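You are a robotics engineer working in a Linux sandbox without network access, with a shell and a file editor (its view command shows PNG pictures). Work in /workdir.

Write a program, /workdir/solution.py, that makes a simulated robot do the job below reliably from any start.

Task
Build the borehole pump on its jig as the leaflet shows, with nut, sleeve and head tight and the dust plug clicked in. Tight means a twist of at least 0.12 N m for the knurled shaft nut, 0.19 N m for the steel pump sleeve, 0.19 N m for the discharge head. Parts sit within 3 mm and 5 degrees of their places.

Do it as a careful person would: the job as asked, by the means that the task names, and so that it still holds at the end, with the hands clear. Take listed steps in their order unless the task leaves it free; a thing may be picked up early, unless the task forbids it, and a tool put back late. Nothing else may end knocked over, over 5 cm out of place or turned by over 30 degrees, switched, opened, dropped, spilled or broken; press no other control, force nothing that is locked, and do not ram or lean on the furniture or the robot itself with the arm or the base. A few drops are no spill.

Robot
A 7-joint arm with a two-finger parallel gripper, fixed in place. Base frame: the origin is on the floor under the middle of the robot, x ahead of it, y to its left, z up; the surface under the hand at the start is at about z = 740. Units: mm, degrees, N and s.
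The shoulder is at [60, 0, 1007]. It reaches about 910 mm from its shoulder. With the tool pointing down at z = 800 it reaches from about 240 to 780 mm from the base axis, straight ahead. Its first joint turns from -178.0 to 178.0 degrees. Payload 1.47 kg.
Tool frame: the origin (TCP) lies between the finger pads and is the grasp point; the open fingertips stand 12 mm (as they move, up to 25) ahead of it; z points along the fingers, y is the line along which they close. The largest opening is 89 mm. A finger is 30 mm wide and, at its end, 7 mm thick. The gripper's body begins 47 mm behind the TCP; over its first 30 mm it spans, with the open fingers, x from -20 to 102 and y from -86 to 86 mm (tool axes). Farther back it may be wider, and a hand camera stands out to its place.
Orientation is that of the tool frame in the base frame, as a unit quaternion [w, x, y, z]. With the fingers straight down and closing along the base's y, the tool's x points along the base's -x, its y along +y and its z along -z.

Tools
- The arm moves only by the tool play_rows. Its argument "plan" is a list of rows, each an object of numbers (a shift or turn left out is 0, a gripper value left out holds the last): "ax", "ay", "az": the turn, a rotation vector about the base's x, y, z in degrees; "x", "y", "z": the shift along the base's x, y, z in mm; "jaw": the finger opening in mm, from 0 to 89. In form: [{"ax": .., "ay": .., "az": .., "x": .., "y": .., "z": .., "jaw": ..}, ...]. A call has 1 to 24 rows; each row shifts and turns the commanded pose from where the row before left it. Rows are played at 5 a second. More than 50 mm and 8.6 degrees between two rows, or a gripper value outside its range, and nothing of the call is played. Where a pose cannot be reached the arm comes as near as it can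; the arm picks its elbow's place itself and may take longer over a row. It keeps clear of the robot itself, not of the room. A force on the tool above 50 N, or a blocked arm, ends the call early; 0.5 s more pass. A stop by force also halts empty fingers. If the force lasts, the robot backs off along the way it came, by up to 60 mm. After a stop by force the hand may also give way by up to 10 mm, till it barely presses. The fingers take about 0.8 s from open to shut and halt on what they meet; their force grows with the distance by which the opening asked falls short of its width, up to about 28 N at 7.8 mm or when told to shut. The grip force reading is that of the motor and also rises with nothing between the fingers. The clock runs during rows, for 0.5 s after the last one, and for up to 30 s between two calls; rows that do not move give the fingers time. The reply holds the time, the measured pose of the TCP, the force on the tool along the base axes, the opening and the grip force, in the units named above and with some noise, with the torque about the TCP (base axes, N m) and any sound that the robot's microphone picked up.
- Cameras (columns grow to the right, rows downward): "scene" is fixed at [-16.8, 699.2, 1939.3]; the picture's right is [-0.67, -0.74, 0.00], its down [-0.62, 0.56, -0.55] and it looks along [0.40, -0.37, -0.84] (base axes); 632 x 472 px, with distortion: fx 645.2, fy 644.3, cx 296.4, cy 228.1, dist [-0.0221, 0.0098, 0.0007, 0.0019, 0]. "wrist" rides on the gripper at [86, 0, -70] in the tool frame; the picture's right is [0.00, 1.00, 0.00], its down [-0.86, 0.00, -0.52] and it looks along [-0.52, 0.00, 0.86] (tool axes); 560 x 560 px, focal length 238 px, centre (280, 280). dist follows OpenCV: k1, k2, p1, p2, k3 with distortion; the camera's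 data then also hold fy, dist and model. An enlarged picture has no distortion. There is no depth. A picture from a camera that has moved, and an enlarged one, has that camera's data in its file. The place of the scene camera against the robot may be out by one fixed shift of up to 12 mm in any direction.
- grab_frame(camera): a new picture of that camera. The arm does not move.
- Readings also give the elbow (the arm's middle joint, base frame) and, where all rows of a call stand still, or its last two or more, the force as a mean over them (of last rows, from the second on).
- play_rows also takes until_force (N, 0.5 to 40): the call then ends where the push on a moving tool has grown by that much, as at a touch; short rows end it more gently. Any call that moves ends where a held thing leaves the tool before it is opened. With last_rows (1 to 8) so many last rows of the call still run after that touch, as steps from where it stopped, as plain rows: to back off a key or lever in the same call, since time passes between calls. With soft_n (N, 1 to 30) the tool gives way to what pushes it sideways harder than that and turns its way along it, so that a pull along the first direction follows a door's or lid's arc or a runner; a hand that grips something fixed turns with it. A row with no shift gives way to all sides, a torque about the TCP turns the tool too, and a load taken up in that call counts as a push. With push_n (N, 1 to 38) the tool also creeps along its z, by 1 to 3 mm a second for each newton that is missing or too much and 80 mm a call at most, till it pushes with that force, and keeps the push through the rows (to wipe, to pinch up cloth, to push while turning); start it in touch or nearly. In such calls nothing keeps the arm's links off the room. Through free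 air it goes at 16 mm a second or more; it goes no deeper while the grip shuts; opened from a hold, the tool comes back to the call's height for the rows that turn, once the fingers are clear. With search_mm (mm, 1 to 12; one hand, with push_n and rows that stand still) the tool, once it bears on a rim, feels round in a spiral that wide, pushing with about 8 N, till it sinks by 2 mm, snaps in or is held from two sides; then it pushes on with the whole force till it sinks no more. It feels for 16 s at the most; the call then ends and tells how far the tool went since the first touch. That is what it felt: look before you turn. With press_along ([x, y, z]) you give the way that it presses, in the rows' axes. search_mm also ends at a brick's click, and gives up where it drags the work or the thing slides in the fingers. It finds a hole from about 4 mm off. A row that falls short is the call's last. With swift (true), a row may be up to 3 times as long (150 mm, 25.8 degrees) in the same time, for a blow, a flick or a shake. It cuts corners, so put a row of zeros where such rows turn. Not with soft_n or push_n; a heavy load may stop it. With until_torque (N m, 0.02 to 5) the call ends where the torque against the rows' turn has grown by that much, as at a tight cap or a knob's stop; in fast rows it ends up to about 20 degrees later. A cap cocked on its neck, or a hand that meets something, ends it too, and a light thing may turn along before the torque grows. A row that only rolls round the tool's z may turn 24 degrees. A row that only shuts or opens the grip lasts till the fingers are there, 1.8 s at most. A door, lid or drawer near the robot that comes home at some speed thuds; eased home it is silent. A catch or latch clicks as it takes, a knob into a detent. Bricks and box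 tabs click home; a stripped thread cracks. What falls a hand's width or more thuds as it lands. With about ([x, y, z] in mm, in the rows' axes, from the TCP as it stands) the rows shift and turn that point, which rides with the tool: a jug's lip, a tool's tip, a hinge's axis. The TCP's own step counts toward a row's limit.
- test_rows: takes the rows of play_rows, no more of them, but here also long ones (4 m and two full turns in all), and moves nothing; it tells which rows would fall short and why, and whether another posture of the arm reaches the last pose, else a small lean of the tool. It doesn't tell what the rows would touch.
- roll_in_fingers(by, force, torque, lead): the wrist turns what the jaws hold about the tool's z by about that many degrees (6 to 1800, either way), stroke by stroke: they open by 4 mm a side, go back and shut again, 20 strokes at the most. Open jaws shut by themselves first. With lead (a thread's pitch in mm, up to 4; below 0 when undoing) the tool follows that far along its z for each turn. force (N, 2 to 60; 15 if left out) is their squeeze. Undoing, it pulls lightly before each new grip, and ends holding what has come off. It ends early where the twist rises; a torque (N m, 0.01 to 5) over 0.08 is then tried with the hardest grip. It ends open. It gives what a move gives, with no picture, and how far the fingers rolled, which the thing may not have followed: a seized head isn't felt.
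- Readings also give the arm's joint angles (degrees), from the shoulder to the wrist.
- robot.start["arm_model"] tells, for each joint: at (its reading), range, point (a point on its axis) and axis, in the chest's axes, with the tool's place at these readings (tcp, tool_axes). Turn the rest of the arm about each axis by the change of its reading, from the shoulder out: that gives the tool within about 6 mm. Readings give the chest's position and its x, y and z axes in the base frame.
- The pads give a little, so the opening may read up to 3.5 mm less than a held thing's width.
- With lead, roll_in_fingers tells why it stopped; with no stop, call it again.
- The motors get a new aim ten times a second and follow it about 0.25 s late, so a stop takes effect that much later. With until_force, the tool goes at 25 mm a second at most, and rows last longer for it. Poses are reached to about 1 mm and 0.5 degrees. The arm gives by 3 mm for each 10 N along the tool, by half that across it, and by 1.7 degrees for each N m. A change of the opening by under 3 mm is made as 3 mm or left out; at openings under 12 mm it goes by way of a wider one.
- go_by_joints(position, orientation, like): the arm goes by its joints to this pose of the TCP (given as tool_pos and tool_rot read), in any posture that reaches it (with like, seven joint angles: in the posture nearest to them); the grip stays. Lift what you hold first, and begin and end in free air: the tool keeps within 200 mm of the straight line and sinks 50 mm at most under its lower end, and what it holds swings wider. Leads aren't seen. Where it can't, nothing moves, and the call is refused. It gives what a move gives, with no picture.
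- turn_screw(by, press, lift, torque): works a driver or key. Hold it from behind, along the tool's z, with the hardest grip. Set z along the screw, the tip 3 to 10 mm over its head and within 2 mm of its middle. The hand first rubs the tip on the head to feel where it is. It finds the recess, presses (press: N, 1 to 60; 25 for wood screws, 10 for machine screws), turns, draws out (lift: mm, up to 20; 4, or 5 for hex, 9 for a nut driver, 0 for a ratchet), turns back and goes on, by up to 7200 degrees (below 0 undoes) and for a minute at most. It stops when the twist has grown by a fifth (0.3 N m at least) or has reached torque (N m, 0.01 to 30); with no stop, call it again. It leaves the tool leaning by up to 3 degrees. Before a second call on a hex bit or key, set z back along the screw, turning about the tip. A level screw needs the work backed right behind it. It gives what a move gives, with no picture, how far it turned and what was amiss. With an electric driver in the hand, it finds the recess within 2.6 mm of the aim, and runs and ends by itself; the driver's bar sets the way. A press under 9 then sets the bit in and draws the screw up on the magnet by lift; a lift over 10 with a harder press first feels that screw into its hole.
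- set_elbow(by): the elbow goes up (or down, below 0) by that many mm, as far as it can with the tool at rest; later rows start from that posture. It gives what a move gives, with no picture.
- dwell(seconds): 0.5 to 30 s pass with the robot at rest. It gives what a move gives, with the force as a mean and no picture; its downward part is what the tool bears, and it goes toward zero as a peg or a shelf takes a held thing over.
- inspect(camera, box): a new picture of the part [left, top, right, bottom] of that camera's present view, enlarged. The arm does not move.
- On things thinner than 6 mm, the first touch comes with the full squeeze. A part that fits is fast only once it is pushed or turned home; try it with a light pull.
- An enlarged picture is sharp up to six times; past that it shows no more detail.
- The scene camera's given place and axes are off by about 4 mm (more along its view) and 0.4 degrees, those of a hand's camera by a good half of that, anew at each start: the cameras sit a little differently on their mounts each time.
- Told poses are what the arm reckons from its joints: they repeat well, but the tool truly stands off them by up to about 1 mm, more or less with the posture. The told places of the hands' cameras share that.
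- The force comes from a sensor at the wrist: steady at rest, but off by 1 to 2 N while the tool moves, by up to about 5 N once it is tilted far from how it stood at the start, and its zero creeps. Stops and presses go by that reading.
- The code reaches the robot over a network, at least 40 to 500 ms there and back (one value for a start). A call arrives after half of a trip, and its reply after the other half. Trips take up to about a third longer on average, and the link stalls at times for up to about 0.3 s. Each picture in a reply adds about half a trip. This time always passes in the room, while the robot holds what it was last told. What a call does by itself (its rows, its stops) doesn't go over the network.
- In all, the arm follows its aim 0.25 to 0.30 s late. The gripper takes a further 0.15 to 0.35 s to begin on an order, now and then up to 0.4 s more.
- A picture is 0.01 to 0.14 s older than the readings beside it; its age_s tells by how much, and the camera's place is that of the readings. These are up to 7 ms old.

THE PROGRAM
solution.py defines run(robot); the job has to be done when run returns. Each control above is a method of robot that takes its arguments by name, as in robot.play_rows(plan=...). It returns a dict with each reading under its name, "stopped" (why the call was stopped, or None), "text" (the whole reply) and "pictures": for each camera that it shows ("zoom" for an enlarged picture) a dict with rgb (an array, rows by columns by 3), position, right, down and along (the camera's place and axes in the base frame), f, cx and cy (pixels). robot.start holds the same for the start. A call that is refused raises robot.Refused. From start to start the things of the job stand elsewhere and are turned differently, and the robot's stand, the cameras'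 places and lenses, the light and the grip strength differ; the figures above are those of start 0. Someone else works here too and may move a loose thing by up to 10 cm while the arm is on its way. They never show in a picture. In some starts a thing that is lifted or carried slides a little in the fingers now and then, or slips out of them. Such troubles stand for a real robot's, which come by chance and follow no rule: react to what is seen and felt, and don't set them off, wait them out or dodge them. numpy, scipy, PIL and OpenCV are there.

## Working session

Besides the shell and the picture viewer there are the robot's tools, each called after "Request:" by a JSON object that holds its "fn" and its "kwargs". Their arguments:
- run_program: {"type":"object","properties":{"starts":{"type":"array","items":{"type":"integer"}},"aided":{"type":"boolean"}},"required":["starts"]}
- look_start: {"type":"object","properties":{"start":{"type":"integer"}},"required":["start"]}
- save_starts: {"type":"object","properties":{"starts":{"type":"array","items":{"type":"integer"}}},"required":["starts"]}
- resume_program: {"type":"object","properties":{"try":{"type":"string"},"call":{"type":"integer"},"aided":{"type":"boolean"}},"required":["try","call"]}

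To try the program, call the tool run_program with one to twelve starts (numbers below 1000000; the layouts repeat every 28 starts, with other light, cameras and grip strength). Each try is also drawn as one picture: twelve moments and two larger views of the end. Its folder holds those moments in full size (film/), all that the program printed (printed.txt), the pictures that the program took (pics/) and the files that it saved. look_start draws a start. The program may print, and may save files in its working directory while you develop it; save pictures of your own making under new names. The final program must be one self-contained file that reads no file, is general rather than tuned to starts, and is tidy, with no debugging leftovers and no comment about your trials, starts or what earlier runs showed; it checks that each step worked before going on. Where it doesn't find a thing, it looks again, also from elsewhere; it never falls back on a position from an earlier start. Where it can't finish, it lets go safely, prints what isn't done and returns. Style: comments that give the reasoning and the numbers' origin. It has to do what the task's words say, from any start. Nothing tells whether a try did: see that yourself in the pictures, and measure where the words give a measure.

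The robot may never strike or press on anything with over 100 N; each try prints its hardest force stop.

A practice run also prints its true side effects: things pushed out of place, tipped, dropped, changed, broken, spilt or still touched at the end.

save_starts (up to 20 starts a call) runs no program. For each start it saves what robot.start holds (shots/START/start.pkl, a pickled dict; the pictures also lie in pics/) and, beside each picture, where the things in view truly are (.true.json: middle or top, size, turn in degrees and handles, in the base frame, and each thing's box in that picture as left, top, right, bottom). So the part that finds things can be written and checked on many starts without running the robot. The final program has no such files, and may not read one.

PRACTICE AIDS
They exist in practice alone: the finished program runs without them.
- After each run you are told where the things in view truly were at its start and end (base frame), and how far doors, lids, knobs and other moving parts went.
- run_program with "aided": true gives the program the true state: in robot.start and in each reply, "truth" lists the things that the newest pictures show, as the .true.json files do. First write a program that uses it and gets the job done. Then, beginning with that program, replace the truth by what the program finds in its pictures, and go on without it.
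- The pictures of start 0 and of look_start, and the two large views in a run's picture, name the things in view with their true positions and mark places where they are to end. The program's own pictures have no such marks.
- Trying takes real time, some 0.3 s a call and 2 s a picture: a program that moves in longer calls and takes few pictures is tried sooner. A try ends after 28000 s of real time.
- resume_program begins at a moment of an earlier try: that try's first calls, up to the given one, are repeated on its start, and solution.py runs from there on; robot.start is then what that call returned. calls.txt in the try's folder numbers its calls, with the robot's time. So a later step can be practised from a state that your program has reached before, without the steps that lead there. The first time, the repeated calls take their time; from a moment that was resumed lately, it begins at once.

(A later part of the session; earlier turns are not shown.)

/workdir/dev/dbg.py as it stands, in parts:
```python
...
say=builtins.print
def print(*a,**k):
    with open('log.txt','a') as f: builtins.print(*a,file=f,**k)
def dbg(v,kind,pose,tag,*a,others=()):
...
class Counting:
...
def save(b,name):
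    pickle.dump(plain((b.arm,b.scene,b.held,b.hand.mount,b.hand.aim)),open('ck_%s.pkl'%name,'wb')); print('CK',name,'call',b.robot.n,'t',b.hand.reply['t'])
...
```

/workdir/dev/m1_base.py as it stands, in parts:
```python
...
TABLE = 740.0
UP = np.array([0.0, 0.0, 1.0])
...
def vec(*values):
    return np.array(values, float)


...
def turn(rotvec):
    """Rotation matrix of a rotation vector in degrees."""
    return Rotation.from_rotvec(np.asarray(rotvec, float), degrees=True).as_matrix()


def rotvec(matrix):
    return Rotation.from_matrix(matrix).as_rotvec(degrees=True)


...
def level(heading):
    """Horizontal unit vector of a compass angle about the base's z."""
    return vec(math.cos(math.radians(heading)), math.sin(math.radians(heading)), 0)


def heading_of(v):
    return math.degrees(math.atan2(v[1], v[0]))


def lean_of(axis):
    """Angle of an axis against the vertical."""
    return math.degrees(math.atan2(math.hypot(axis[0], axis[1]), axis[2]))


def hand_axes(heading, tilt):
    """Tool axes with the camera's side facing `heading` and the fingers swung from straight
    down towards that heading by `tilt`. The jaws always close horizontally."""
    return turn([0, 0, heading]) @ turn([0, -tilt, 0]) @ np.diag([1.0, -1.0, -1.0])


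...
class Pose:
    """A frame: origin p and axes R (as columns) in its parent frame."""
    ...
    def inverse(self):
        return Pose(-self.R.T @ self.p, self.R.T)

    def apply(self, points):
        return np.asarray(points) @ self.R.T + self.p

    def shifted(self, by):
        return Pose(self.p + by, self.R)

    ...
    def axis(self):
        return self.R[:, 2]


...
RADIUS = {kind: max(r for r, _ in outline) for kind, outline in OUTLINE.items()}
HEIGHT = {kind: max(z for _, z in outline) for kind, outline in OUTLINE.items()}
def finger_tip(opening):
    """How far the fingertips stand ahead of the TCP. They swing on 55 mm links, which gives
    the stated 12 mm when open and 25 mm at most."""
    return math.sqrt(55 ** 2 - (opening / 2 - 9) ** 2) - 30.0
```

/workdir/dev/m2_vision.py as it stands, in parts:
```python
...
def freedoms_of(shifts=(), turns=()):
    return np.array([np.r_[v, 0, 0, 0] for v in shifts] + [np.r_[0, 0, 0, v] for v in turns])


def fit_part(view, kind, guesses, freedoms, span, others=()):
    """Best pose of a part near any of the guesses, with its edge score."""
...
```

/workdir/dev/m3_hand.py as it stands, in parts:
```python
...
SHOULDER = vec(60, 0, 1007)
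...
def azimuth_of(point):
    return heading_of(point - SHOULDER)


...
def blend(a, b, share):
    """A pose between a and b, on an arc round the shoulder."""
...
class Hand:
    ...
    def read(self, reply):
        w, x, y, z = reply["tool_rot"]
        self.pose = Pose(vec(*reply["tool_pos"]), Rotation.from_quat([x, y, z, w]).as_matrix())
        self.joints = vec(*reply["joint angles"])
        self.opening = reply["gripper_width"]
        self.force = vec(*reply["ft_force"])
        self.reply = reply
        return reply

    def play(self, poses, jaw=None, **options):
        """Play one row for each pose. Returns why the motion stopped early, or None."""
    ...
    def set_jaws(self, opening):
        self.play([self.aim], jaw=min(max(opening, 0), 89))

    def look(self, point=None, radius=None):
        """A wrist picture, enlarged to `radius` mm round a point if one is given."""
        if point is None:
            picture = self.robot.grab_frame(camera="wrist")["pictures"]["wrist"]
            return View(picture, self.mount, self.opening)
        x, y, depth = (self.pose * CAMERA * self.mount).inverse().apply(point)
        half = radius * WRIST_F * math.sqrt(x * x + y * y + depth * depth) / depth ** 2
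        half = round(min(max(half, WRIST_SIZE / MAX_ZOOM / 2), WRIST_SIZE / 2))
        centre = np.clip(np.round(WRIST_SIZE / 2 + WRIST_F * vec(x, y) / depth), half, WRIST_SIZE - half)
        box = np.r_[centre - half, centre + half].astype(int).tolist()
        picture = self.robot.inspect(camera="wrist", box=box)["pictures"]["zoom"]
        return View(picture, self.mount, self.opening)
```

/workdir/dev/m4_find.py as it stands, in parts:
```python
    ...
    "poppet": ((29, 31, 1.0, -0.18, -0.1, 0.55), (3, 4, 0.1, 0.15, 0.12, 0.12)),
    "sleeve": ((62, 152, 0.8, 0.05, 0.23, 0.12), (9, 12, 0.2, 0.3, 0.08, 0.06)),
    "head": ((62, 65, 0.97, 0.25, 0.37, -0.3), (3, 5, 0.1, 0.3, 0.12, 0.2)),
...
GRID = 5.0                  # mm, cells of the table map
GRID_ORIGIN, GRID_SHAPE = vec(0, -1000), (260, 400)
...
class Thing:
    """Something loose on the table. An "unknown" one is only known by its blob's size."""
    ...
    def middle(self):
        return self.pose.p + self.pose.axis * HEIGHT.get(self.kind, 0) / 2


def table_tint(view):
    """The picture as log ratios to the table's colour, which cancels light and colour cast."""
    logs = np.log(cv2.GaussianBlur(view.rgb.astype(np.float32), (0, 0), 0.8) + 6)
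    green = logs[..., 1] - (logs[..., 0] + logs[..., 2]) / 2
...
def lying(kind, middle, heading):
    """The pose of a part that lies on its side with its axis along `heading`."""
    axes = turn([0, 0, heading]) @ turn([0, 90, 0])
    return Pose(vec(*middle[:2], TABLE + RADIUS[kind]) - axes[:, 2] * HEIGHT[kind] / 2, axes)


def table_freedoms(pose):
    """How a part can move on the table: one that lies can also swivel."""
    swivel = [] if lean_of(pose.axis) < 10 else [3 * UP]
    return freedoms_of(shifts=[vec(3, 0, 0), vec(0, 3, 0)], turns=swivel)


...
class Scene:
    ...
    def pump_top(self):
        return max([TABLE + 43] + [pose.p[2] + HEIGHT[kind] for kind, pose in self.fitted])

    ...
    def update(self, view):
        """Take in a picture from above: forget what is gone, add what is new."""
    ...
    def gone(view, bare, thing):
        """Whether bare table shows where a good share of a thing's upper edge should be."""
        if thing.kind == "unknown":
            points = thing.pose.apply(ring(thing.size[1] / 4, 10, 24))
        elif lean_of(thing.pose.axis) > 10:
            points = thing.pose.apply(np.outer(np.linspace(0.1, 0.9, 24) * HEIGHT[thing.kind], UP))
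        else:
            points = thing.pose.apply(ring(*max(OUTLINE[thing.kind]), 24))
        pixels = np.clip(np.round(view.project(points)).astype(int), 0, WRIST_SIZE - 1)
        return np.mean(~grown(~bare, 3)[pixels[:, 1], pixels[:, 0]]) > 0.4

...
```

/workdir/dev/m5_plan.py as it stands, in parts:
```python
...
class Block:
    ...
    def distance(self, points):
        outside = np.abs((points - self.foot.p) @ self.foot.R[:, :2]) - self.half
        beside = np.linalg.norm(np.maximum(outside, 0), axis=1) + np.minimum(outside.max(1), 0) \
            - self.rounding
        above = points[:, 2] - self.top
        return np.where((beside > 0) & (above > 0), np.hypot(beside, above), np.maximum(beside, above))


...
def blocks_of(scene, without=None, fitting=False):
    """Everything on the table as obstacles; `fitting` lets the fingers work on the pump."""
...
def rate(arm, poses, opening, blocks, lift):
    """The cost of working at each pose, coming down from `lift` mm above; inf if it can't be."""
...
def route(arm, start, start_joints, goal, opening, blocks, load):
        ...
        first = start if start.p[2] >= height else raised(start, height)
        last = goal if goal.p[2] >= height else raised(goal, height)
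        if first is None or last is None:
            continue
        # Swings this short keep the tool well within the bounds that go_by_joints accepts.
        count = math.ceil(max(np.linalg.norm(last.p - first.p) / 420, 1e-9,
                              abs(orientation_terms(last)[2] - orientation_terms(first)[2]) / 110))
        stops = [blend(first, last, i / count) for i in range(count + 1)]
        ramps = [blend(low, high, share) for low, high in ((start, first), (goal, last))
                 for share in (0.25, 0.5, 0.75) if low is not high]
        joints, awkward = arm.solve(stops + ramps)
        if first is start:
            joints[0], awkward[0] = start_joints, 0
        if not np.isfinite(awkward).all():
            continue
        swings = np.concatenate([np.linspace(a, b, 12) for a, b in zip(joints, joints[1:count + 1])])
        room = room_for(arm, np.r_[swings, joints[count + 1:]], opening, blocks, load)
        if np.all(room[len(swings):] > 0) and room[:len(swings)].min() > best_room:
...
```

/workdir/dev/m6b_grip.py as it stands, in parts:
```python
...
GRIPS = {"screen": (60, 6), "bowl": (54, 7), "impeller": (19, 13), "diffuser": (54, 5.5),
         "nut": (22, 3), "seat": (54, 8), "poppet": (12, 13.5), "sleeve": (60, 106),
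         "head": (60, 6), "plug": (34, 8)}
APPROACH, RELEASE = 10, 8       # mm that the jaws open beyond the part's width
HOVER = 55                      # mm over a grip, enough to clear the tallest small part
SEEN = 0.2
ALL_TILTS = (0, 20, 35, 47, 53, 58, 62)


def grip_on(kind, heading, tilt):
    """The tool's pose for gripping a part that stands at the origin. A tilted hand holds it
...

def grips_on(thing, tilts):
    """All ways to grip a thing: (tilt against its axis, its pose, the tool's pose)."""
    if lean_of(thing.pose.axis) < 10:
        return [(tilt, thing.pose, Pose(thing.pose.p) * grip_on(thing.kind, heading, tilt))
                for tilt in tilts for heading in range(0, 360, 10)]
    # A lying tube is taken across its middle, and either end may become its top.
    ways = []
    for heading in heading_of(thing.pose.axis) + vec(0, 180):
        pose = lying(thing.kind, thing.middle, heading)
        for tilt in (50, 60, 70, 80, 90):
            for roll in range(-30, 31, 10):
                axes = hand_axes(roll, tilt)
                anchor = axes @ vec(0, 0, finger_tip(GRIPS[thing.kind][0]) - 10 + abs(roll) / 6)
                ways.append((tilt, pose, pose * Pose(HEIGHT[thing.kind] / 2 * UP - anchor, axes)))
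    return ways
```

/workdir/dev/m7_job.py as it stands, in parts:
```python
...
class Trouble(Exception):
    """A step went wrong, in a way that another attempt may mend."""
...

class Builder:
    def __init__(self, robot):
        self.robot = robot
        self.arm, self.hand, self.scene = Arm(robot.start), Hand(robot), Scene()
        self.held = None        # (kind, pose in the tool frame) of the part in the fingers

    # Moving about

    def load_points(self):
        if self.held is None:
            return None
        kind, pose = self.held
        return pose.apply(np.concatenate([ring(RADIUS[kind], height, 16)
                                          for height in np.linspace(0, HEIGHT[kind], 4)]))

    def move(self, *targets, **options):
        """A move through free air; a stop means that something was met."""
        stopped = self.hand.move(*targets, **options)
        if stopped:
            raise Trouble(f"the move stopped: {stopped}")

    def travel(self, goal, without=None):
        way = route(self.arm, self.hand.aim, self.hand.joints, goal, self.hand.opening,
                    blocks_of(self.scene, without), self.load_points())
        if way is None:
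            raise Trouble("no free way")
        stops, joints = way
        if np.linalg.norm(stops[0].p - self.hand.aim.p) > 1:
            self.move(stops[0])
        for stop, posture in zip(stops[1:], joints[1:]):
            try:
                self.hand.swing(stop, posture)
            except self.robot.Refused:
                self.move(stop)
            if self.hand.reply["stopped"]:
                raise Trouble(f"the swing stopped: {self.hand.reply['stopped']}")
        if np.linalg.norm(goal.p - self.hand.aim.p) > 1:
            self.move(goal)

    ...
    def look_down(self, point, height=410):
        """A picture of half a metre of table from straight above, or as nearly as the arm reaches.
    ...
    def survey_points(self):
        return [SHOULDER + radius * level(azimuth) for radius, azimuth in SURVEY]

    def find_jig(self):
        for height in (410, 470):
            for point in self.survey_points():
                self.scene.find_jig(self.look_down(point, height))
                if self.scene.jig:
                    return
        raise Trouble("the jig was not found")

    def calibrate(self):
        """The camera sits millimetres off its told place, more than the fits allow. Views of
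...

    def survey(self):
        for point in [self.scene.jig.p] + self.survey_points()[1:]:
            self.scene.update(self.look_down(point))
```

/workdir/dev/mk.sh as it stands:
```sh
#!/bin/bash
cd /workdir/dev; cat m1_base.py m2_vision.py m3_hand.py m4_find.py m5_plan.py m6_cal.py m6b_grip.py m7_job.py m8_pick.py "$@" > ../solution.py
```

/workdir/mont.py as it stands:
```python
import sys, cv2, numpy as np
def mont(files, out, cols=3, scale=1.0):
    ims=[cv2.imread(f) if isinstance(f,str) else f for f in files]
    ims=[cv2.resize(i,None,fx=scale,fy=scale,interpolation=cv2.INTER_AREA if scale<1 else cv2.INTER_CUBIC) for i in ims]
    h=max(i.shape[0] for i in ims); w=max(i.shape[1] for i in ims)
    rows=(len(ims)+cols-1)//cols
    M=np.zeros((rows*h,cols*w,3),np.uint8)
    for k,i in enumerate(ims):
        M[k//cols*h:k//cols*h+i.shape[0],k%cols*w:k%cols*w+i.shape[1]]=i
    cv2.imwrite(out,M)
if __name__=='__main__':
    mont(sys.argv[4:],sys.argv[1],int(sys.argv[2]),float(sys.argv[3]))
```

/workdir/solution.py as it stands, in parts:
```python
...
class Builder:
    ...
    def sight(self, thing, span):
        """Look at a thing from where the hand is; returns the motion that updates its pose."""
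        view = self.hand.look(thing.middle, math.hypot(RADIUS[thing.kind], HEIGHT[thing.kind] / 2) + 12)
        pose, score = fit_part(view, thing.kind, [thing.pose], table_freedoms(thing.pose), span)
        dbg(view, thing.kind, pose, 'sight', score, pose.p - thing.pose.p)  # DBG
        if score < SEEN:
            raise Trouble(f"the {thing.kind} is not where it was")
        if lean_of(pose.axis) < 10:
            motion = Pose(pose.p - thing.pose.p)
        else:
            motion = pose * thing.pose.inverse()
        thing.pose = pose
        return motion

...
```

Request:
{"fn": "resume_program", "kwargs": {"try": "027_start28", "call": 595, "aided": true}}

```text
start 28: the program ran to its end; ended at 1117 s after 14 calls; force stops 0; side effects: none; picture: runs/028_start28/film.png
truly, at the start (base frame, mm): suction screen middle [641.0, -86.0, 749.0], turned 12.0 degrees; stage bowl middle [539.0, 143.0, 749.0], turned 110.0 degrees; stage impeller middle [651.0, 136.0, 752.0], turned 145.0 degrees; stage diffuser middle [536.0, 293.0, 747.0], turned -172.0 degrees; stage bowl middle [679.0, 2.0, 749.0], turned 63.0 degrees; stage impeller middle [397.0, 104.0, 752.0], turned 120.0 degrees; stage diffuser middle [508.0, -16.0, 747.0], turned 105.0 degrees; stage bowl middle [741.0, 195.0, 749.0], turned 15.0 degrees; stage impeller middle [615.0, 410.0, 752.0], turned 96.0 degrees; stage diffuser middle [628.0, 321.0, 747.0], turned -120.0 degrees; stage bowl middle [338.0, 415.0, 749.0], turned -48.0 degrees; stage impeller middle [473.0, 456.0, 752.0], turned 129.0 degrees; stage diffuser middle [724.0, 461.0, 747.0], turned 170.0 degrees; valve seat middle [456.0, -270.0, 755.0], turned -155.0 degrees; valve poppet middle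 [751.0, 51.0, 752.0], turned 150.0 degrees; knurled shaft nut middle [674.0, -247.0, 746.0], turned -115.0 degrees
truly, at the end (base frame, mm): suction screen middle [595.0, 51.0, 763.0], turned 42.0 degrees; steel pump sleeve middle [595.0, 50.0, 839.0], turned 162.0 degrees; discharge head middle [595.0, 50.0, 922.0], turned -22.0 degrees; red dust plug middle [595.0, 50.0, 943.0], turned -16.0 degrees; leaflet middle [919.0, 291.0, 873.0], turned -88.0 degrees
```

```bash
cd /workdir/runs/028* && cat log.txt | cut -c1-300; python3 ../../mont.py /tmp/a.png 4 .55 ../027*/d001.jpg ../027*/d005.jpg d001.jpg d002.jpg 2>/dev/null
```

```text
  #1 plug placed 0.51 [0.74 0.02 2.59] 0.26 [([595.0, 50.0, 944.0], -16.0, 0, [936.0, 952.0])]
952.0413601349978 [-1.4 -0.6  0. ]
18 951.1413601349979 17.9 .0001, 1.0]]
heard: snap
stops so far: 1, the hardest at 50 N ['mean force', "joints allow a turn about the tool's z of", 'heard']
22 950.7413601349979 21.4 .0001, 1.0]]
stops so far: 1, the hardest at 50 N ['mean force', "joints allow a turn about the tool's z of"]
26 950.7413601349979 26.0 .0001, 1.0]]
stops so far: 1, the hardest at 50 N ['mean force', "joints allow a turn about the tool's z of"]
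30 950.6413601349979 29.8 .0001, 1.0]]
stops so far: 1, the hardest at 50 N ['mean force', "joints allow a turn about the tool's z of"]
34 950.6413601349979 34.1 .0001, 1.0]]
stops so far: 1, the hardest at 50 N ['mean force', "joints allow a turn about the tool's z of"]
  #2 plug placed 0.56 [1.5  0.22 1.49] 0.75 [([595.0, 50.0, 943.0], -16.0, 0, [935.0, 951.0])]
```

View /tmp/a.png

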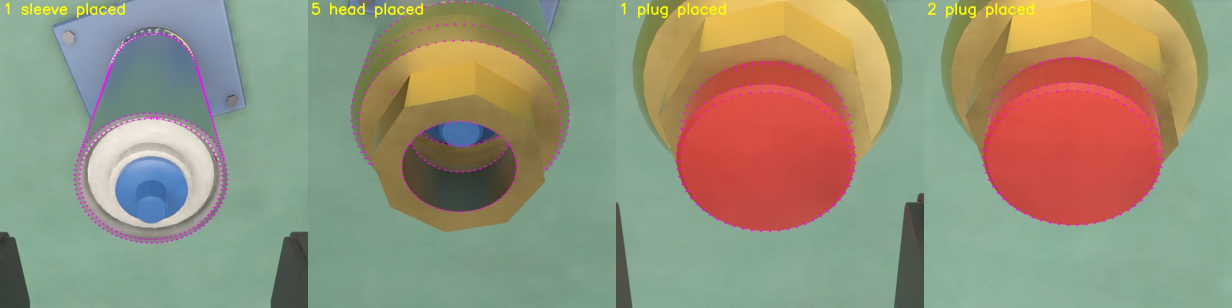

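```bash
cd /workdir/dev && python3 - <<'EOF'
s=open('m6b_grip.py').read()
s=s[:s.index('def grips_on')]
s=s.replace('SEEN = 0.2\nALL_TILTS = (0, 20, 35, 47, 53, 58, 62)\n','''# Tilts of the hand. Upright, its palm would land on the shaft, which sticks out up to 143 mm.
TILTS = (0, 20, 35, 47, 53, 58, 62)
''')
s+='''def grip_across(kind, roll, tilt):
    """The tool's pose for gripping a tube at the origin round its middle. The fingertips pass
    its axis by 10 mm, or by less when the hand is rolled and one finger is nearer the table."""
    axes = hand_axes(roll, tilt)
    anchor = axes @ vec(0, 0, finger_tip(GRIPS[kind][0]) - 10 + abs(roll) / 6)
    return Pose(HEIGHT[kind] / 2 * UP - anchor, axes)


# A way to grip is (name, the part's pose, the tool's pose). Ways of one name hold the part
# alike, so they cost the same when it is set down.

def ways_from_above(thing, tilts):
    return [(tilt, thing.pose, Pose(thing.pose.p) * grip_on(thing.kind, heading, tilt))
            for tilt in tilts for heading in range(0, 360, 10)]


def ways_across(thing, top=None):
    """Grips round a tube's middle. Either end of a lying one may be meant to become its top,
    unless the direction `top` says which."""
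    if thing.stands:
        poses, rolls = spun(thing.pose), [0]
    else:
        poses = [lying(thing.kind, thing.middle, heading_of(thing.pose.axis) + half) for half in (0, 180)]
        poses, rolls = [pose for pose in poses if top is None or pose.axis @ top > 0], range(-30, 31, 10)
    return [((roll, tilt), pose, pose * grip_across(thing.kind, roll, tilt))
            for pose in poses for roll in rolls for tilt in (50, 60, 70, 80, 90)]


def spun(pose, pitch=10):
    """A pose at all turns about its own axis."""
    return [Pose(pose.p, pose.R @ turn([0, 0, spin])) for spin in range(0, 360, pitch)]


'''
open('m6b_grip.py','w').write(s)

s=open('m4_find.py').read()
s=s.replace('''HEIGHT.get(self.kind, 0) / 2
''','''HEIGHT.get(self.kind, 0) / 2

    @property
    def stands(self):
        return lean_of(self.pose.axis) < 15
''')
s=s.replace('elif lean_of(thing.pose.axis) > 10:','elif not thing.stands:')
s=s.replace('(62, 152, 0.8','(62, 147, 0.8')
open('m4_find.py','w').write(s)

s=open('m5_plan.py').read()
s=s.replace('''        ramps = [blend(low, high, share) for low, high in ((start, first), (goal, last))
                 for share in (0.25, 0.5, 0.75) if low is not high]''','''        # Obstacles are columns, so a plumb ramp is as free as its lower end; others are checked.
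        ramps = [blend(low, high, share) for low, high in ((start, first), (goal, last))
                 for share in (0.25, 0.5, 0.75) if np.linalg.norm((high.p - low.p)[:2]) > 1]''')
open('m5_plan.py','w').write(s)

s=open('m3_hand.py').read()
s=s.replace('''    def look(self, point=None''','''    def pause(self):
        self.read(self.robot.dwell(seconds=1))

    def look(self, point=None''')
s=s.replace('''        self.reply = reply
''','''        self.reply = reply
        if reply.get('heard') or (reply.get('stopped') and 'as much as was asked' not in reply['stopped']): print('  !!', reply['t'], reply.get('heard'), reply.get('stopped'), self.pose.p, self.opening)  # DBG
''')
open('m3_hand.py','w').write(s)

s=open('m7_job.py').read()
s=s.replace('''    def move(self, *targets, **options):
        """A move through free air; a stop means that something was met."""
        stopped = self.hand.move(*targets, **options)
        if stopped:
            raise Trouble(f"the move stopped: {stopped}")
''','''    def check_grip(self):
        """The jaws are told to shut, so they close in as soon as the part has left them."""
        if self.held and self.hand.reply["stopped"]:
            self.hand.pause()
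        if self.held and self.hand.opening < GRIPS[self.held[0]][0] - WIDTH_ERROR:
            kind, self.held = self.held[0], None
            self.dropped_at = self.hand.pose.p
            raise Trouble(f"the {kind} slipped out of the fingers")

    def after_motion(self):
        """In free air a stop means that something was met or lost."""
        stopped = self.hand.reply["stopped"]
        self.check_grip()
        if stopped:
            raise Trouble(f"the move ended early: {stopped}")

    def move(self, *targets, **options):
        self.hand.move(*targets, **options)
        self.after_motion()
''')
s=s.replace('''                self.move(stop)
            if self.hand.reply["stopped"]:
                raise Trouble(f"the swing stopped: {self.hand.reply['stopped']}")
''','''                self.hand.move(stop)
            self.after_motion()
''')
s=s.replace('def travel(self, goal, without=None):','def travel(self, goal):').replace('blocks_of(self.scene, without), self.load_points())','blocks_of(self.scene), self.load_points())')
s=s.replace('''of the part in the fingers
''','''of the part in the fingers
        self.dropped_at = None  # where the hand was when it lost a part
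        self.sleeve_top = None  # which way the sleeve's upper end points, once that is known
''')
s=s.replace('''

class Builder:''','''
SEEN = 0.3          # edge score; a part fits at 0.4 to 0.7, a wrong place stays near 0.15
WIDTH_ERROR = 4.0   # mm; the pads give, so that the opening may read 3.5 mm short


@dataclass(frozen=True)
class Step:
    """One part of the leaflet. Heights are those of its foot over the table: `foot` at home,
    `touch` where it first bears on a thread or a snap. A thread has a `lead` and a `torque`."""
    kind: str
    foot: float
    touch: float = None
    lead: float = 0.0
    torque: float = 0.0


# The torques are a good half over what the task asks, to cover the wrist sensor's drift.
STEPS = [Step("screen", 14),
         *[Step(kind, foot + 25 * stage) for stage in range(4)
           for kind, foot in (("bowl", 40), ("impeller", 45), ("diffuser", 55))],
         Step("nut", 145, 152.8, 1.25, 0.2), Step("seat", 140), Step("poppet", 161),
         Step("sleeve", 32.5, 37.2, 1.5, 0.3), Step("head", 162.5, 165.5, 1.5, 0.3),
         Step("plug", 194.7, 196)]


class Builder:''')
s=s[:s.index('    def survey(self)')]+'''    def survey(self):
        for point in [self.scene.jig.p] + self.survey_points()[1:]:
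            self.scene.update(self.look_down(point))

    def search(self, kind, near):
        """Look for a kind of part round a place, then over the table from other viewpoints."""
        around = [near] + [near + 170 * level(heading) for heading in range(0, 360, 90)]
        views = [(point, 410) for point in around] \\
            + [(point + shift, height) for shift, height in ((vec(-40, 70, 0), 450), (vec(30, -60, 0), 370))
               for point in self.survey_points()]
        for point, height in views:
            self.scene.update(self.look_down(point, height))
            if any(thing.kind == kind for thing in self.scene.things):
                return
        raise Trouble(f"no {kind} was found")

'''
open('m7_job.py','w').write(s)
EOF
cat > m8_pick.py <<'EOF'
    # Planning grips

    def entry_height(self):
        return max(self.scene.pump_top(), TABLE + HEIGHT["jig"]) + 8

    def on_pump(self, pose):
        return np.linalg.norm((pose.p - self.scene.jig.p)[:2]) < 15

    def work_costs(self, tools, part, opening, without=None):
        """What it costs to take or leave a part with the tool at each of these poses."""
        fitting = self.on_pump(part)
        lift = max(self.entry_height() - part.p[2], 30) if fitting else HOVER
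        return rate(self.arm, tools, opening, blocks_of(self.scene, without, fitting), lift)

    def best_place(self, kind, held, targets, without=None):
        """The cheapest of the poses at which a held part may be left: (cost, pose)."""
        cost = self.work_costs([target * held.inverse() for target in targets], targets[0],
                               GRIPS[kind][0] + RELEASE, without)
        return cost.min(), targets[cost.argmin()]

    def best_way(self, thing, ways, targets):
        """The cheapest grip that also serves to leave the thing at a target: (cost, way)."""
        cost = self.work_costs([tool for _, _, tool in ways], thing.pose,
                               GRIPS[thing.kind][0] + APPROACH, thing)
        later = {}
        for i in np.flatnonzero(np.isfinite(cost)):
            name, pose, tool = ways[i]
            if name not in later:
                later[name] = self.best_place(thing.kind, tool.inverse() * pose, targets, thing)[0]
            cost[i] += later[name]
        return cost.min(), ways[cost.argmin()]

    def stations(self, without=None):
        """Bare places within easy reach, well apart, those with the most room first."""
        places = np.array([vec(*SHOULDER[:2], TABLE) + radius * level(azimuth)
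                           for radius in range(380, 621, 30) for azimuth in range(-55, 56, 4)])
        room = np.min([block.distance(places) for block in blocks_of(self.scene, without)], axis=0)
        bare = cv2.erode(self.scene.bare.astype(np.uint8), np.ones((17, 17), np.uint8))
        room *= bare[tuple(np.round((places[:, :2] - GRID_ORIGIN) / GRID).astype(int).T)]
        # The forearm needs room beside the pump as well; beyond that, near is quick.
        off_jig = np.linalg.norm(places - self.scene.jig.p, axis=1)
        merit = np.minimum(room, 130) - np.abs(off_jig - 280) / 10
        chosen = []
        for i in np.argsort(-merit):
            if room[i] > 50 and all(np.linalg.norm(places[i] - other) > 90 for other in chosen):
                chosen.append(places[i])
        return chosen[:6]

    # Taking hold and letting go

    def close_up(self, kind, pose):
        return self.hand.look(pose.apply(HEIGHT[kind] / 2 * UP),
                              math.hypot(RADIUS[kind], HEIGHT[kind] / 2) + 12)

    def sight(self, thing, tool, span):
        """Look at a thing from where the hand is, and shift a grip on it to where it is now."""
        view = self.close_up(thing.kind, thing.pose)
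        pose, score = fit_part(view, thing.kind, [thing.pose], table_freedoms(thing.pose), span)
        dbg(view, thing.kind, pose, 'sight', score, pose.p - thing.pose.p)  # DBG
        if score < SEEN:
            raise Trouble(f"the {thing.kind} is not where it was")
        motion = Pose(pose.p - thing.pose.p) if thing.stands else pose * thing.pose.inverse()
        thing.pose = pose
        return motion * tool

    def pick(self, thing, way):
        """Take a thing and lift it. It is looked at twice on the way, as it may have been moved."""
        kind, width = thing.kind, GRIPS[thing.kind][0]
        _, thing.pose, tool = way
        lift = max(self.entry_height() - thing.pose.p[2], 30) if self.on_pump(thing.pose) else HOVER
        print('  pick', kind, thing.pose.p, way[0])  # DBG
        self.travel(tool.shifted(lift * UP))
        self.hand.set_jaws(width + APPROACH)
        tool = self.sight(thing, tool, 8)
        self.move(tool.shifted(lift * UP))
        self.move(tool, stride=5, until_force=5)
        centred = self.sight(thing, tool, 4)
        if np.linalg.norm(centred.p - tool.p) > 1:
            self.move(centred)
        self.hand.set_jaws(0)
        if abs(self.hand.opening - width) > WIDTH_ERROR:
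            self.hand.set_jaws(width + APPROACH)
            raise Trouble(f"the jaws did not close on the {kind}")
        # The jaws centre the part between them.
        held = self.hand.pose.inverse() * thing.pose
        self.held = kind, held.shifted(-held.apply(HEIGHT[kind] / 2 * UP) * (0, 1, 0))
        self.scene.things = [other for other in self.scene.things if other is not thing]
        self.move(self.hand.aim.shifted(lift * UP), stride=15)

    def measure_held(self):
        """Find the part in the fingers: it can slide along the pads and pivot between them."""
        kind, held = self.held
        tool, pose = self.hand.pose, self.hand.pose * held
        view = self.close_up(kind, pose)
        x, y, z = tool.R.T
        freedoms = freedoms_of(shifts=[2 * x, 0.7 * y, 2 * z], turns=[2 * y, 0.3 * x, 0.3 * z])
        others = [("jig", self.scene.jig)]
        fitted, score = fit_part(view, kind, [pose], freedoms, 4, others)
        pads = tool.apply(vec(0, 0, 15))
        slid = [Pose(pads - sag * UP, turn(pitch * y)) * pose.shifted(-pads)
                for sag in (-3, 0, 3, 6, 9) for pitch in (-12, -6, 0, 6, 12)]
        far, far_score = fit_part(view, kind, slid, freedoms, 9, others)
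        if far_score > score + 0.04:
            fitted, score = far, far_score
        dbg(view, kind, fitted, 'held', score, far_score, fitted.p - pose.p, rotvec(fitted.R @ pose.R.T))  # DBG
        if score < SEEN:
            raise Trouble(f"the {kind} is not seen in the fingers")
        self.held = kind, tool.inverse() * fitted

    def hover(self, targets, lift):
        """Carry the part over the best of the targets; returns that target."""
        kind, held = self.held
        cost, target = self.best_place(kind, held, targets)
        if not np.isfinite(cost):
            raise Trouble(f"the {kind} can't be put down with this grip")
        self.travel(target.shifted(lift * UP) * held.inverse())
        self.move(target.shifted(lift * UP) * held.inverse())
        return target

    def lower(self, target, beyond=4):
        """Lower the part onto a target until it bears; returns how far above that it stands.
        A stop comes a quarter of a second late, so the last millimetres are crept."""
        grip = self.held[1].inverse()
        above = (self.hand.aim * self.held[1]).p[2] - target.p[2]
        self.move(target.shifted(above * UP) * grip)
        if above < 9 or not self.hand.move(target.shifted(7 * UP) * grip, stride=5, until_force=5):
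            self.hand.move(target.shifted(-beyond * UP) * grip, stride=1.5, until_force=5)
        self.check_grip()
        print('  lower', (self.hand.pose * self.held[1]).p - target.p, self.hand.force)  # DBG
        return (self.hand.pose * self.held[1]).p[2] - target.p[2]

    def release(self, rise):
        width, self.held = GRIPS[self.held[0]][0], None
        self.hand.set_jaws(width + RELEASE)
        self.move(self.hand.aim.shifted(rise * UP), stride=15)

    def set_down(self, targets):
        """Leave the held part on the table at one of the targets; returns it as a thing."""
        kind = self.held[0]
        target = self.hover(targets, 25)
        self.measure_held()
        if self.lower(target, beyond=10) > 4:
            self.move(self.hand.aim.shifted(20 * UP))
            raise Trouble(f"something is in the way of the {kind}")
        self.scene.things.append(Thing(kind, target))
        self.release(HOVER)
        return self.scene.things[-1]

    def put_aside(self):
        """Stand the held part on a bare place."""
        kind, held = self.held
        for station in self.stations():
            if np.isfinite(self.best_place(kind, held, spun(Pose(station)))[0]):
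                return self.set_down(spun(Pose(station)))
        raise Trouble(f"there is no room to put the {kind} down")

    # Getting a part into the right grip

    def transfer(self, thing, ways, targets_at):
        """Move a thing to a bare place; `targets_at` gives its possible poses there."""
        for station in self.stations(thing):
            targets = targets_at(station)
            cost, way = self.best_way(thing, ways, targets) if targets else (np.inf, None)
            if np.isfinite(cost):
                self.pick(thing, way)
                return self.set_down(targets)
        return None

    def lay_sleeve_down(self, thing):
        """Lay the sleeve where the hand can take it again from either end."""
        def targets_at(station):
            poses = [lying("sleeve", station, heading) for heading in range(0, 360, 15)]
            cost = self.work_costs([pose * grip_across("sleeve", 0, 70) for pose in poses], Pose(station),
                                   GRIPS["sleeve"][0] + APPROACH, thing)
            both = cost + np.roll(cost, len(poses) // 2)
            return [pose for pose, c in zip(poses, both) if np.isfinite(c) and c < both.min() + 2]

        top, self.sleeve_top = self.sleeve_top, None
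        laid = self.transfer(thing, ways_across(thing), targets_at)
        if laid is None:
            raise Trouble("the sleeve can't be laid down")
        if top is not None:
            self.sleeve_top = laid.pose.R @ thing.pose.R.T @ top

    def locate(self, kind, worth):
        """The part of a kind that is cheapest to take, freshly seen from above."""
        for _ in range(4):
            if self.dropped_at is not None or all(thing.kind != kind for thing in self.scene.things):
                self.search(kind, self.scene.jig.p if self.dropped_at is None else self.dropped_at)
                self.dropped_at = None
            old = min((thing for thing in self.scene.things if thing.kind == kind), key=worth)
            self.scene.update(self.look_down(old.middle))
            for thing in self.scene.things:
                if thing.kind == kind and np.linalg.norm(thing.middle - old.middle) < 30:
                    return thing
        raise Trouble(f"the {kind} keeps moving")

    def fetch(self, step, targets):
        """Take a part in a grip that fits it to the pump, by way of a bare place if need be."""
        def direct(thing):
            if not thing.stands:
                return np.inf, None
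            # Threads are turned about the tool's axis, so they need an upright hand.
            return self.best_way(thing, ways_from_above(thing, (0,) if step.lead else TILTS), targets)

        def standing(station):
            return spun(Pose(station))

        thing = self.locate(step.kind, lambda thing: direct(thing)[0])
        for _ in range(4):
            upside_down = step.kind == "sleeve" and self.sleeve_top is not None and self.sleeve_top[2] < -0.5
            cost, way = direct(thing)
            if np.isfinite(cost) and not upside_down:
                return self.pick(thing, way)
            if step.kind != "sleeve" or (thing.stands and not upside_down):
                if not self.transfer(thing, ways_from_above(thing, TILTS), standing):
                    break
            elif not thing.stands and self.transfer(thing, ways_across(thing, self.sleeve_top), standing):
                self.sleeve_top = None
            else:
                self.lay_sleeve_down(thing)
            thing = self.scene.things[-1]
        raise Trouble(f"the {step.kind} is out of reach")

    # Fitting a part to the pump

    def insert(self, step, targets):
        """Bring the held part down to where it first bears. If it lands on a rim, which is at
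        least 4 mm higher, it is measured again and tried a little to each side."""
        target = self.hover(targets, self.entry_height() - targets[0].p[2])
        for attempt, (offset, spin) in enumerate(PROBES):
            self.measure_held()
            above = self.lower(Pose(target.p + offset, target.R @ turn([0, 0, spin])))
            if above < 2.3:
                return above
            self.move(self.hand.aim.shifted(6 * UP))
        self.withdraw()
        self.put_aside()
        raise Trouble(f"the {step.kind} does not go on")

    def withdraw(self):
        """Lift the held part straight off the pump."""
        rise = self.entry_height() - (self.hand.aim * self.held[1]).p[2]
        self.move(self.hand.aim.shifted(max(rise, 5) * UP), stride=5, until_force=15)

    def screw(self, step):
        """Turn the held part until it is tight. Each stroke loses a little, so half as many
        turns again as the thread needs are allowed before it counts as not caught."""
        allowed = 1.5 * 360 * (step.touch - step.foot) / step.lead + 360
        self.held = None
        while allowed > 90:
            self.hand.read(self.robot.roll_in_fingers(by=min(allowed, 1800), force=20, lead=step.lead,
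                                                      torque=step.torque))
            self.hand.aim = self.hand.pose
            allowed -= max(self.hand.reply["fingers rolled"], 90)
            print('  roll', self.hand.reply["fingers rolled"], self.hand.pose.p)  # DBG
            if "torque asked for" in (self.hand.reply["stopped"] or ""):
                return True
        return False

    def press_plug(self, step):
        """Push the plug home with the closed fingertips, no harder than it takes to snap."""
        tips = vec(*self.scene.jig.p[:2], TABLE + step.touch + HEIGHT["plug"] + finger_tip(0))
        tool = Pose(tips, hand_axes(azimuth_of(tips), 0))
        self.travel(tool.shifted(15 * UP))
        self.hand.set_jaws(0)
        self.hand.move(tool.shifted(-4 * UP), stride=1.5, until_force=3)
        clicked = False
        for push in (24, 34):
            if not clicked:
                self.hand.play([self.hand.aim] * 16, push_n=push)
                self.hand.aim = self.hand.pose
                clicked = any(sound in str(self.hand.reply.get("heard")) for sound in ("snap", "click"))
        self.move(self.hand.aim.shifted(40 * UP))
        self.hand.set_jaws(60)
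        return clicked

    def seen_on_pump(self, kind, home, heights):
        """A part's pose on the pump's axis, searched at these heights over its home."""
        view = self.hand.look(home.apply(HEIGHT[kind] * 0.7 * UP), math.hypot(RADIUS[kind], HEIGHT[kind] / 2) + 12)
        freedoms = freedoms_of(shifts=np.diag([1.5, 1.5, 2]), turns=np.eye(3)[:2] * 2)
        pose, score = fit_part(view, kind, [home.shifted(height * UP) for height in heights], freedoms, 3,
                               [("jig", self.scene.jig)])
        dbg(view, kind, pose, 'placed', score, pose.p - home.p, lean_of(pose.axis))  # DBG
        return pose if score > SEEN else None

    def fit(self, step):
        """One attempt at one step of the leaflet."""
        kind, jig = step.kind, self.scene.jig
        home = Pose(vec(*jig.p[:2], TABLE + step.foot), jig.R)
        bearing = Pose(vec(*jig.p[:2], TABLE + (step.touch or step.foot)), jig.R)
        if self.held is None:
            self.fetch(step, spun(bearing))
        above = self.insert(step, spun(bearing, 60 if kind == "impeller" else 10))
        if kind == "sleeve" and above < -2.3:
            # Only one end takes the jig's thread; the other slides past it, down to the screen.
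            self.withdraw()
            self.put_aside()
            self.sleeve_top = -UP
            return self.fit(step)
        if step.lead:
            fast = self.screw(step)
            self.move(self.hand.aim.shifted(40 * UP), stride=15)
        else:
            self.release(15 if step.foot < 100 else 30)
            fast = kind != "plug" or self.press_plug(step)
        pose = self.seen_on_pump(kind, home, (0, 4))
        self.move(self.hand.aim.shifted(max(self.entry_height() - home.p[2] - 15, 5) * UP))
        if not fast or pose is None or abs(pose.p[2] - home.p[2]) > 2.3 or lean_of(pose.axis) > 3:
            raise RuntimeError(f"the {kind} is not home")
        self.scene.fitted.append((kind, home))

    def build(self):
        self.find_jig()
        self.calibrate()
        self.survey()
        print(collections.Counter(t.kind for t in self.scene.things))  # DBG
        self.carry_on()

    def carry_on(self):
        for step in STEPS[len(self.scene.fitted):]:
            save(self, len(self.scene.fitted))  # DBG
            for attempt in range(6):
                try:
                    self.fit(step)
                    break
                except Trouble as trouble:
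                    print('TROUBLE', self.robot.n, trouble); say('TROUBLE', self.robot.n, str(trouble)[:70])  # DBG
                    if attempt == 5:
                        raise
                    if self.held is None:
                        self.hand.move(self.hand.aim.shifted(HOVER * UP))


PROBES = [(np.zeros(3), 0)] * 2 + [(1.4 * level(heading), spin)
                                   for heading, spin in zip(range(0, 360, 60), (4, -4, 8, -8, 4, -4))]


def run(robot):
    Builder(Counting(robot)).build()
EOF
./mk.sh dbg.py; cat > rs.sh <<'EOF'
#!/bin/bash
# summary of the logs of run number $1
for d in /workdir/runs/$(printf %03d $1)_*; do echo "== $d $(grep CK $d/log.txt | tail -1)"; grep -E "TROUBLE|!!" $d/log.txt | grep -vE "torque asked|snap" | cut -c1-${2:-170}; grep Counter $d/log.txt | grep unknown; done
EOF
chmod +x rs.sh
```

```text
(no output)
```

Request:
{"fn": "run_program", "kwargs": {"starts": [2,29,31]}}

```text
start 2: the program crashed; ended at 575 s after 375 calls; force stops 0; side effects: none; picture: runs/029_start2/film.png
truly, at the start (base frame, mm): suction screen middle [436.0, -210.0, 749.0], turned -39.0 degrees; stage bowl middle [517.0, -71.0, 749.0], turned 144.0 degrees; stage impeller middle [753.0, 9.0, 752.0], turned 134.0 degrees; stage diffuser middle [603.0, 213.0, 747.0], turned 169.0 degrees; stage bowl middle [477.0, 23.0, 749.0], turned -27.0 degrees; stage impeller middle [572.0, 308.0, 752.0], turned -68.0 degrees; stage diffuser middle [618.0, 53.0, 747.0], turned 101.0 degrees; stage bowl middle [450.0, 443.0, 749.0], turned -63.0 degrees; stage impeller middle [365.0, 214.0, 752.0], turned 125.0 degrees; stage diffuser middle [757.0, 117.0, 747.0], turned -96.0 degrees; stage bowl middle [442.0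, 119.0, 749.0], turned 103.0 degrees; stage impeller middle [457.0, 348.0, 752.0], turned 135.0 degrees; stage diffuser middle [685.0, 357.0, 747.0], turned 169.0 degrees; valve seat middle [599.0, -410.0, 755.0], turned 133.0 degrees; valve poppet middle [712.0, -398.0, 752.0], turned -169.0 degrees; knurled shaft nut middle [592.0, -188.0, 746.0], turned -10.0 degrees
truly, at the end (base frame, mm): suction screen middle [595.0, -51.0, 763.0], turned 20.0 degrees; stage bowl middle [517.0, -71.0, 749.0], turned 144.0 degrees; stage impeller middle [753.0, 9.0, 752.0], turned 134.0 degrees; stage diffuser middle [783.0, 66.0, 747.0], turned -70.0 degrees; stage bowl middle [596.0, -50.0, 839.0], turned -17.0 degrees; stage impeller middle [595.0, -50.0, 847.0], turned -90.0 degrees; stage diffuser middle [595.0, -50.0, 802.0], turned 81.0 degrees; stage bowl middle [596.0, -50.0, 789.0], turned -134.0 degrees; stage diffuser middle [596.0, -50.0, 827.0], turned -139.0 degrees; stage bowl middle [595.0, -50.0, 814.0], turned 93.0 degrees; stage diffuser middle [653.0, 354.0, 747.0], turned 23.0 degrees; valve seat middle [599.0, -410.0, 755.0], turned 133.0 degrees; valve poppet middle [712.0, -398.0, 752.0], turned -169.0 degrees; knurled shaft nut middle [592.0, -188.0, 746.0], turned -10.0 degrees; steel pump sleeve middle [710.0, -227.0, 770.0], turned -160.0 degrees; discharge head middle [486.0, -325.0, 759.0], turned -150.0 degrees
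TROUBLE 236 the diffuser slipped out of the fingers
TROUBLE 333 the diffuser slipped out of the fingers
TROUBLE 342 the diffuser is not where it was
TROUBLE 350 the diffuser is not where it was
TROUBLE 358 the diffuser is not where it was
TROUBLE 366 the diffuser is not where it was
TROUBLE 374 the diffuser is not where it was
Traceback (most recent call last):
  File "solution.py", line 1507, in run
    Builder(Counting(robot)).build()
    ~~~~~~~~~~~~~~~~~~~~~~~~~~~~~~^^
  File "solution.py", line 1485, in build
    self.carry_on()
    ~~~~~~~~~~~~~^^
  File "solution.py", line 1492, in carry_on
    self.fit(step)
    ~~~~~~~~^^^^^^
  File "solution.py", line 1460, in fit
    self.fetch(step, spun(bearing))
    ~~~~~~~~~~^^^^^^^^^^^^^^^^^^^^^
  File "solution.py", line 1381, in fetch
    return self.pick(thing, way)
           ~~~~~~~~~^^^^^^^^^^^^
  File "solution.py", line 1241, in pick
    tool = self.sight(thing, tool, 8)
  File "solution.py", line 1228, in sight
    raise Trouble(f"the {thing.kind} is not where it was")
<run_path>.Trouble: the diffuser is not where it was

start 29: the program crashed; ended at 1635 s after 907 calls; force stops 0; side effects: none; picture: runs/029_start29/film.png
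truly, at the start (base frame, mm): suction screen middle [870.0, -152.0, 749.0], turned -10.0 degrees; stage bowl middle [494.0, 46.0, 749.0], turned 113.0 degrees; stage impeller middle [607.0, 304.0, 752.0], turned -60.0 degrees; stage diffuser middle [712.0, 42.0, 747.0], turned -23.0 degrees; stage bowl middle [746.0, 125.0, 749.0], turned -178.0 degrees; stage impeller middle [499.0, 325.0, 752.0], turned 25.0 degrees; stage diffuser middle [416.0, 296.0, 747.0], turned 69.0 degrees; stage bowl middle [763.0, 491.0, 749.0], turned -118.0 degrees; stage impeller middle [298.0, 403.0, 752.0], turned -46.0 degrees; stage diffuser middle [683.0, 351.0, 747.0], turned 94.0 degrees; stage bowl middle [395.0, 155.0, 749.0], turned 62.0 degrees; stage impeller middle [623.0, 223.0, 752.0], turned 23.0 degrees; stage diffuser middle [667.0, 524.0, 747.0], turned -123.0 degrees; valve seat middle [498.0, -171.0, 755.0], turned -136.0 degrees; valve poppet middle [758.0, -44.0, 752.0], turned -73.0 degrees; knurled shaft nut middle [539.0, 171.0, 746.0], turned 82.0 degrees
truly, at the end (base frame, mm): suction screen middle [595.0, 50.0, 763.0], turned 100.0 degrees; stage bowl middle [594.0, 50.0, 864.0], turned 83.0 degrees; stage diffuser middle [594.0, 51.0, 852.0], turned -13.0 degrees; stage bowl middle [595.0, 50.0, 789.0], turned -18.0 degrees; stage diffuser middle [595.0, 51.0, 802.0], turned -131.0 degrees; stage bowl middle [594.0, 51.0, 839.0], turned -50.0 degrees; stage diffuser middle [595.0, 49.0, 877.0], turned 74.0 degrees; stage bowl middle [595.0, 51.0, 814.0], turned -97.0 degrees; stage diffuser middle [595.0, 51.0, 827.0], turned 158.0 degrees; valve seat middle [594.0, 50.0, 894.0], turned -106.0 degrees; valve poppet middle [595.0, 50.0, 913.0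], turned -64.0 degrees; steel pump sleeve middle [601.0, -230.0, 807.0], turned -130.0 degrees; discharge head middle [368.0, -365.0, 759.0], turned 13.0 degrees; red dust plug middle [632.0, -37.0, 748.0], turned 39.0 degrees
TROUBLE 560 the sleeve is out of reach
TROUBLE 629 no sleeve was found
TROUBLE 697 no sleeve was found
TROUBLE 765 no sleeve was found
TROUBLE 833 no sleeve was found
TROUBLE 901 no sleeve was found
Traceback (most recent call last):
  File "solution.py", line 1507, in run
    Builder(Counting(robot)).build()
    ~~~~~~~~~~~~~~~~~~~~~~~~~~~~~~^^
  File "solution.py", line 1485, in build
    self.carry_on()
    ~~~~~~~~~~~~~^^
  File "solution.py", line 1492, in carry_on
    self.fit(step)
    ~~~~~~~~^^^^^^
  File "solution.py", line 1460, in fit
    self.fetch(step, spun(bearing))
    ~~~~~~~~~~^^^^^^^^^^^^^^^^^^^^^
  File "solution.py", line 1376, in fetch
    thing = self.locate(step.kind, lambda thing: direct(thing)[0])
  File "solution.py", line 1356, in locate
    self.search(kind, self.scene.jig.p if self.dropped_at is None else self.dropped_at)
    ~~~~~~~~~~~^^^^^^^^^^^^^^^^^^^^^^^^^^^^^^^^^^^^^^^^^^^^^^^^^^^^^^^^^^^^^^^^^^^^^^^^
  File "solution.py", line 1166, in search
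    raise Trouble(f"no {kind} was found")
<run_path>.Trouble: no sleeve was found

start 31: the program crashed; ended at 1362 s after 917 calls; force stops 0; side effects: none; picture: runs/029_start31/film.png
truly, at the start (base frame, mm): suction screen middle [501.0, 0.0, 749.0], turned -2.0 degrees; stage bowl middle [676.0, 267.0, 749.0], turned 93.0 degrees; stage impeller middle [763.0, 48.0, 752.0], turned 113.0 degrees; stage diffuser middle [673.0, 381.0, 747.0], turned -91.0 degrees; stage bowl middle [314.0, 504.0, 749.0], turned -124.0 degrees; stage impeller middle [454.0, 297.0, 752.0], turned 132.0 degrees; stage diffuser middle [488.0, 142.0, 747.0], turned 166.0 degrees; stage bowl middle [420.0, 382.0, 749.0], turned 29.0 degrees; stage impeller middle [615.0, 493.0, 752.0], turned -135.0 degrees; stage diffuser middle [585.0, 268.0, 747.0], turned -37.0 degrees; stage bowl middle [697.0, 548.0, 749.0], turned 89.0 degrees; stage impeller middle [505.0, 642.0, 752.0], turned 120.0 degrees; stage diffuser middle [593.0, 398.0, 747.0], turned 120.0 degrees; valve seat middle [610.0, -52.0, 755.0], turned -3.0 degrees; valve poppet middle [458.0, 224.0, 752.0], turned -74.0 degrees; knurled shaft nut middle [704.0, 172.0, 746.0], turned -112.0 degrees
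truly, at the end (base frame, mm): suction screen middle [596.0, 150.0, 763.0], turned -12.0 degrees; stage bowl middle [595.0, 150.0, 839.0], turned 72.0 degrees; stage diffuser middle [596.0, 150.0, 852.0], turned -171.0 degrees; stage bowl middle [595.0, 150.0, 789.0], turned -175.0 degrees; stage diffuser middle [595.0, 150.0, 877.0], turned 136.0 degrees; stage bowl middle [595.0, 150.0, 814.0], turned 9.0 degrees; stage diffuser middle [595.0, 150.0, 802.0], turned -47.0 degrees; stage bowl middle [595.0, 150.0, 864.0], turned 148.0 degrees; stage diffuser middle [595.0, 150.0, 827.0], turned 89.0 degrees; valve seat middle [595.0, 150.0, 894.0], turned 20.0 degrees; valve poppet middle [595.0, 149.0, 913.0], turned -84.0 degrees; steel pump sleeve middle [433.0, 375.0, 807.0], turned 112.0 degrees; discharge head middle [428.0, -111.0, 759.0], turned 42.0 degrees; red dust plug middle [747.0, -57.0, 748.0], turned -56.0 degrees
TROUBLE 433 the seat slipped out of the fingers
TROUBLE 570 the sleeve is out of reach
TROUBLE 639 no sleeve was found
TROUBLE 707 no sleeve was found
TROUBLE 775 no sleeve was found
TROUBLE 843 no sleeve was found
TROUBLE 911 no sleeve was found
Traceback (most recent call last):
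  File "solution.py", line 1507, in run
    Builder(Counting(robot)).build()
    ~~~~~~~~~~~~~~~~~~~~~~~~~~~~~~^^
  File "solution.py", line 1485, in build
    self.carry_on()
    ~~~~~~~~~~~~~^^
  File "solution.py", line 1492, in carry_on
    self.fit(step)
    ~~~~~~~~^^^^^^
  File "solution.py", line 1460, in fit
    self.fetch(step, spun(bearing))
    ~~~~~~~~~~^^^^^^^^^^^^^^^^^^^^^
  File "solution.py", line 1376, in fetch
    thing = self.locate(step.kind, lambda thing: direct(thing)[0])
  File "solution.py", line 1356, in locate
    self.search(kind, self.scene.jig.p if self.dropped_at is None else self.dropped_at)
    ~~~~~~~~~~~^^^^^^^^^^^^^^^^^^^^^^^^^^^^^^^^^^^^^^^^^^^^^^^^^^^^^^^^^^^^^^^^^^^^^^^^
  File "solution.py", line 1166, in search
    raise Trouble(f"no {kind} was found")
<run_path>.Trouble: no sleeve was found
```

```bash
cd /workdir/dev && ./rs.sh 29
```

```text
== /workdir/runs/029_start2 CK 9 call 319 t 505.4
  !! 373.2 thud the held thing left the tool; the commanded pose is now the measured one [593.  -30.6 997.3] 1.6
TROUBLE 236 the diffuser slipped out of the fingers
  !! 525.9 thud stopped in row 5: the held thing left the tool; the commanded pose is now the measured one [ 684.8  358.4 1011.4] 3.2
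TROUBLE 333 the diffuser slipped out of the fingers
TROUBLE 342 the diffuser is not where it was
TROUBLE 350 the diffuser is not where it was
TROUBLE 358 the diffuser is not where it was
TROUBLE 366 the diffuser is not where it was
TROUBLE 374 the diffuser is not where it was
== /workdir/runs/029_start29 CK 16 call 476 t 1058.0
TROUBLE 560 the sleeve is out of reach
TROUBLE 629 no sleeve was found
TROUBLE 697 no sleeve was found
TROUBLE 765 no sleeve was found
TROUBLE 833 no sleeve was found
TROUBLE 901 no sleeve was found
== /workdir/runs/029_start31 CK 16 call 486 t 876.4
  !! 809.5 None stopped in row 4: the held thing left the tool; the commanded pose is now the measured one [610.4 -53.1 825.3] 42.7
TROUBLE 433 the seat slipped out of the fingers
TROUBLE 570 the sleeve is out of reach
TROUBLE 639 no sleeve was found
TROUBLE 707 no sleeve was found
TROUBLE 775 no sleeve was found
TROUBLE 843 no sleeve was found
TROUBLE 911 no sleeve was found
```

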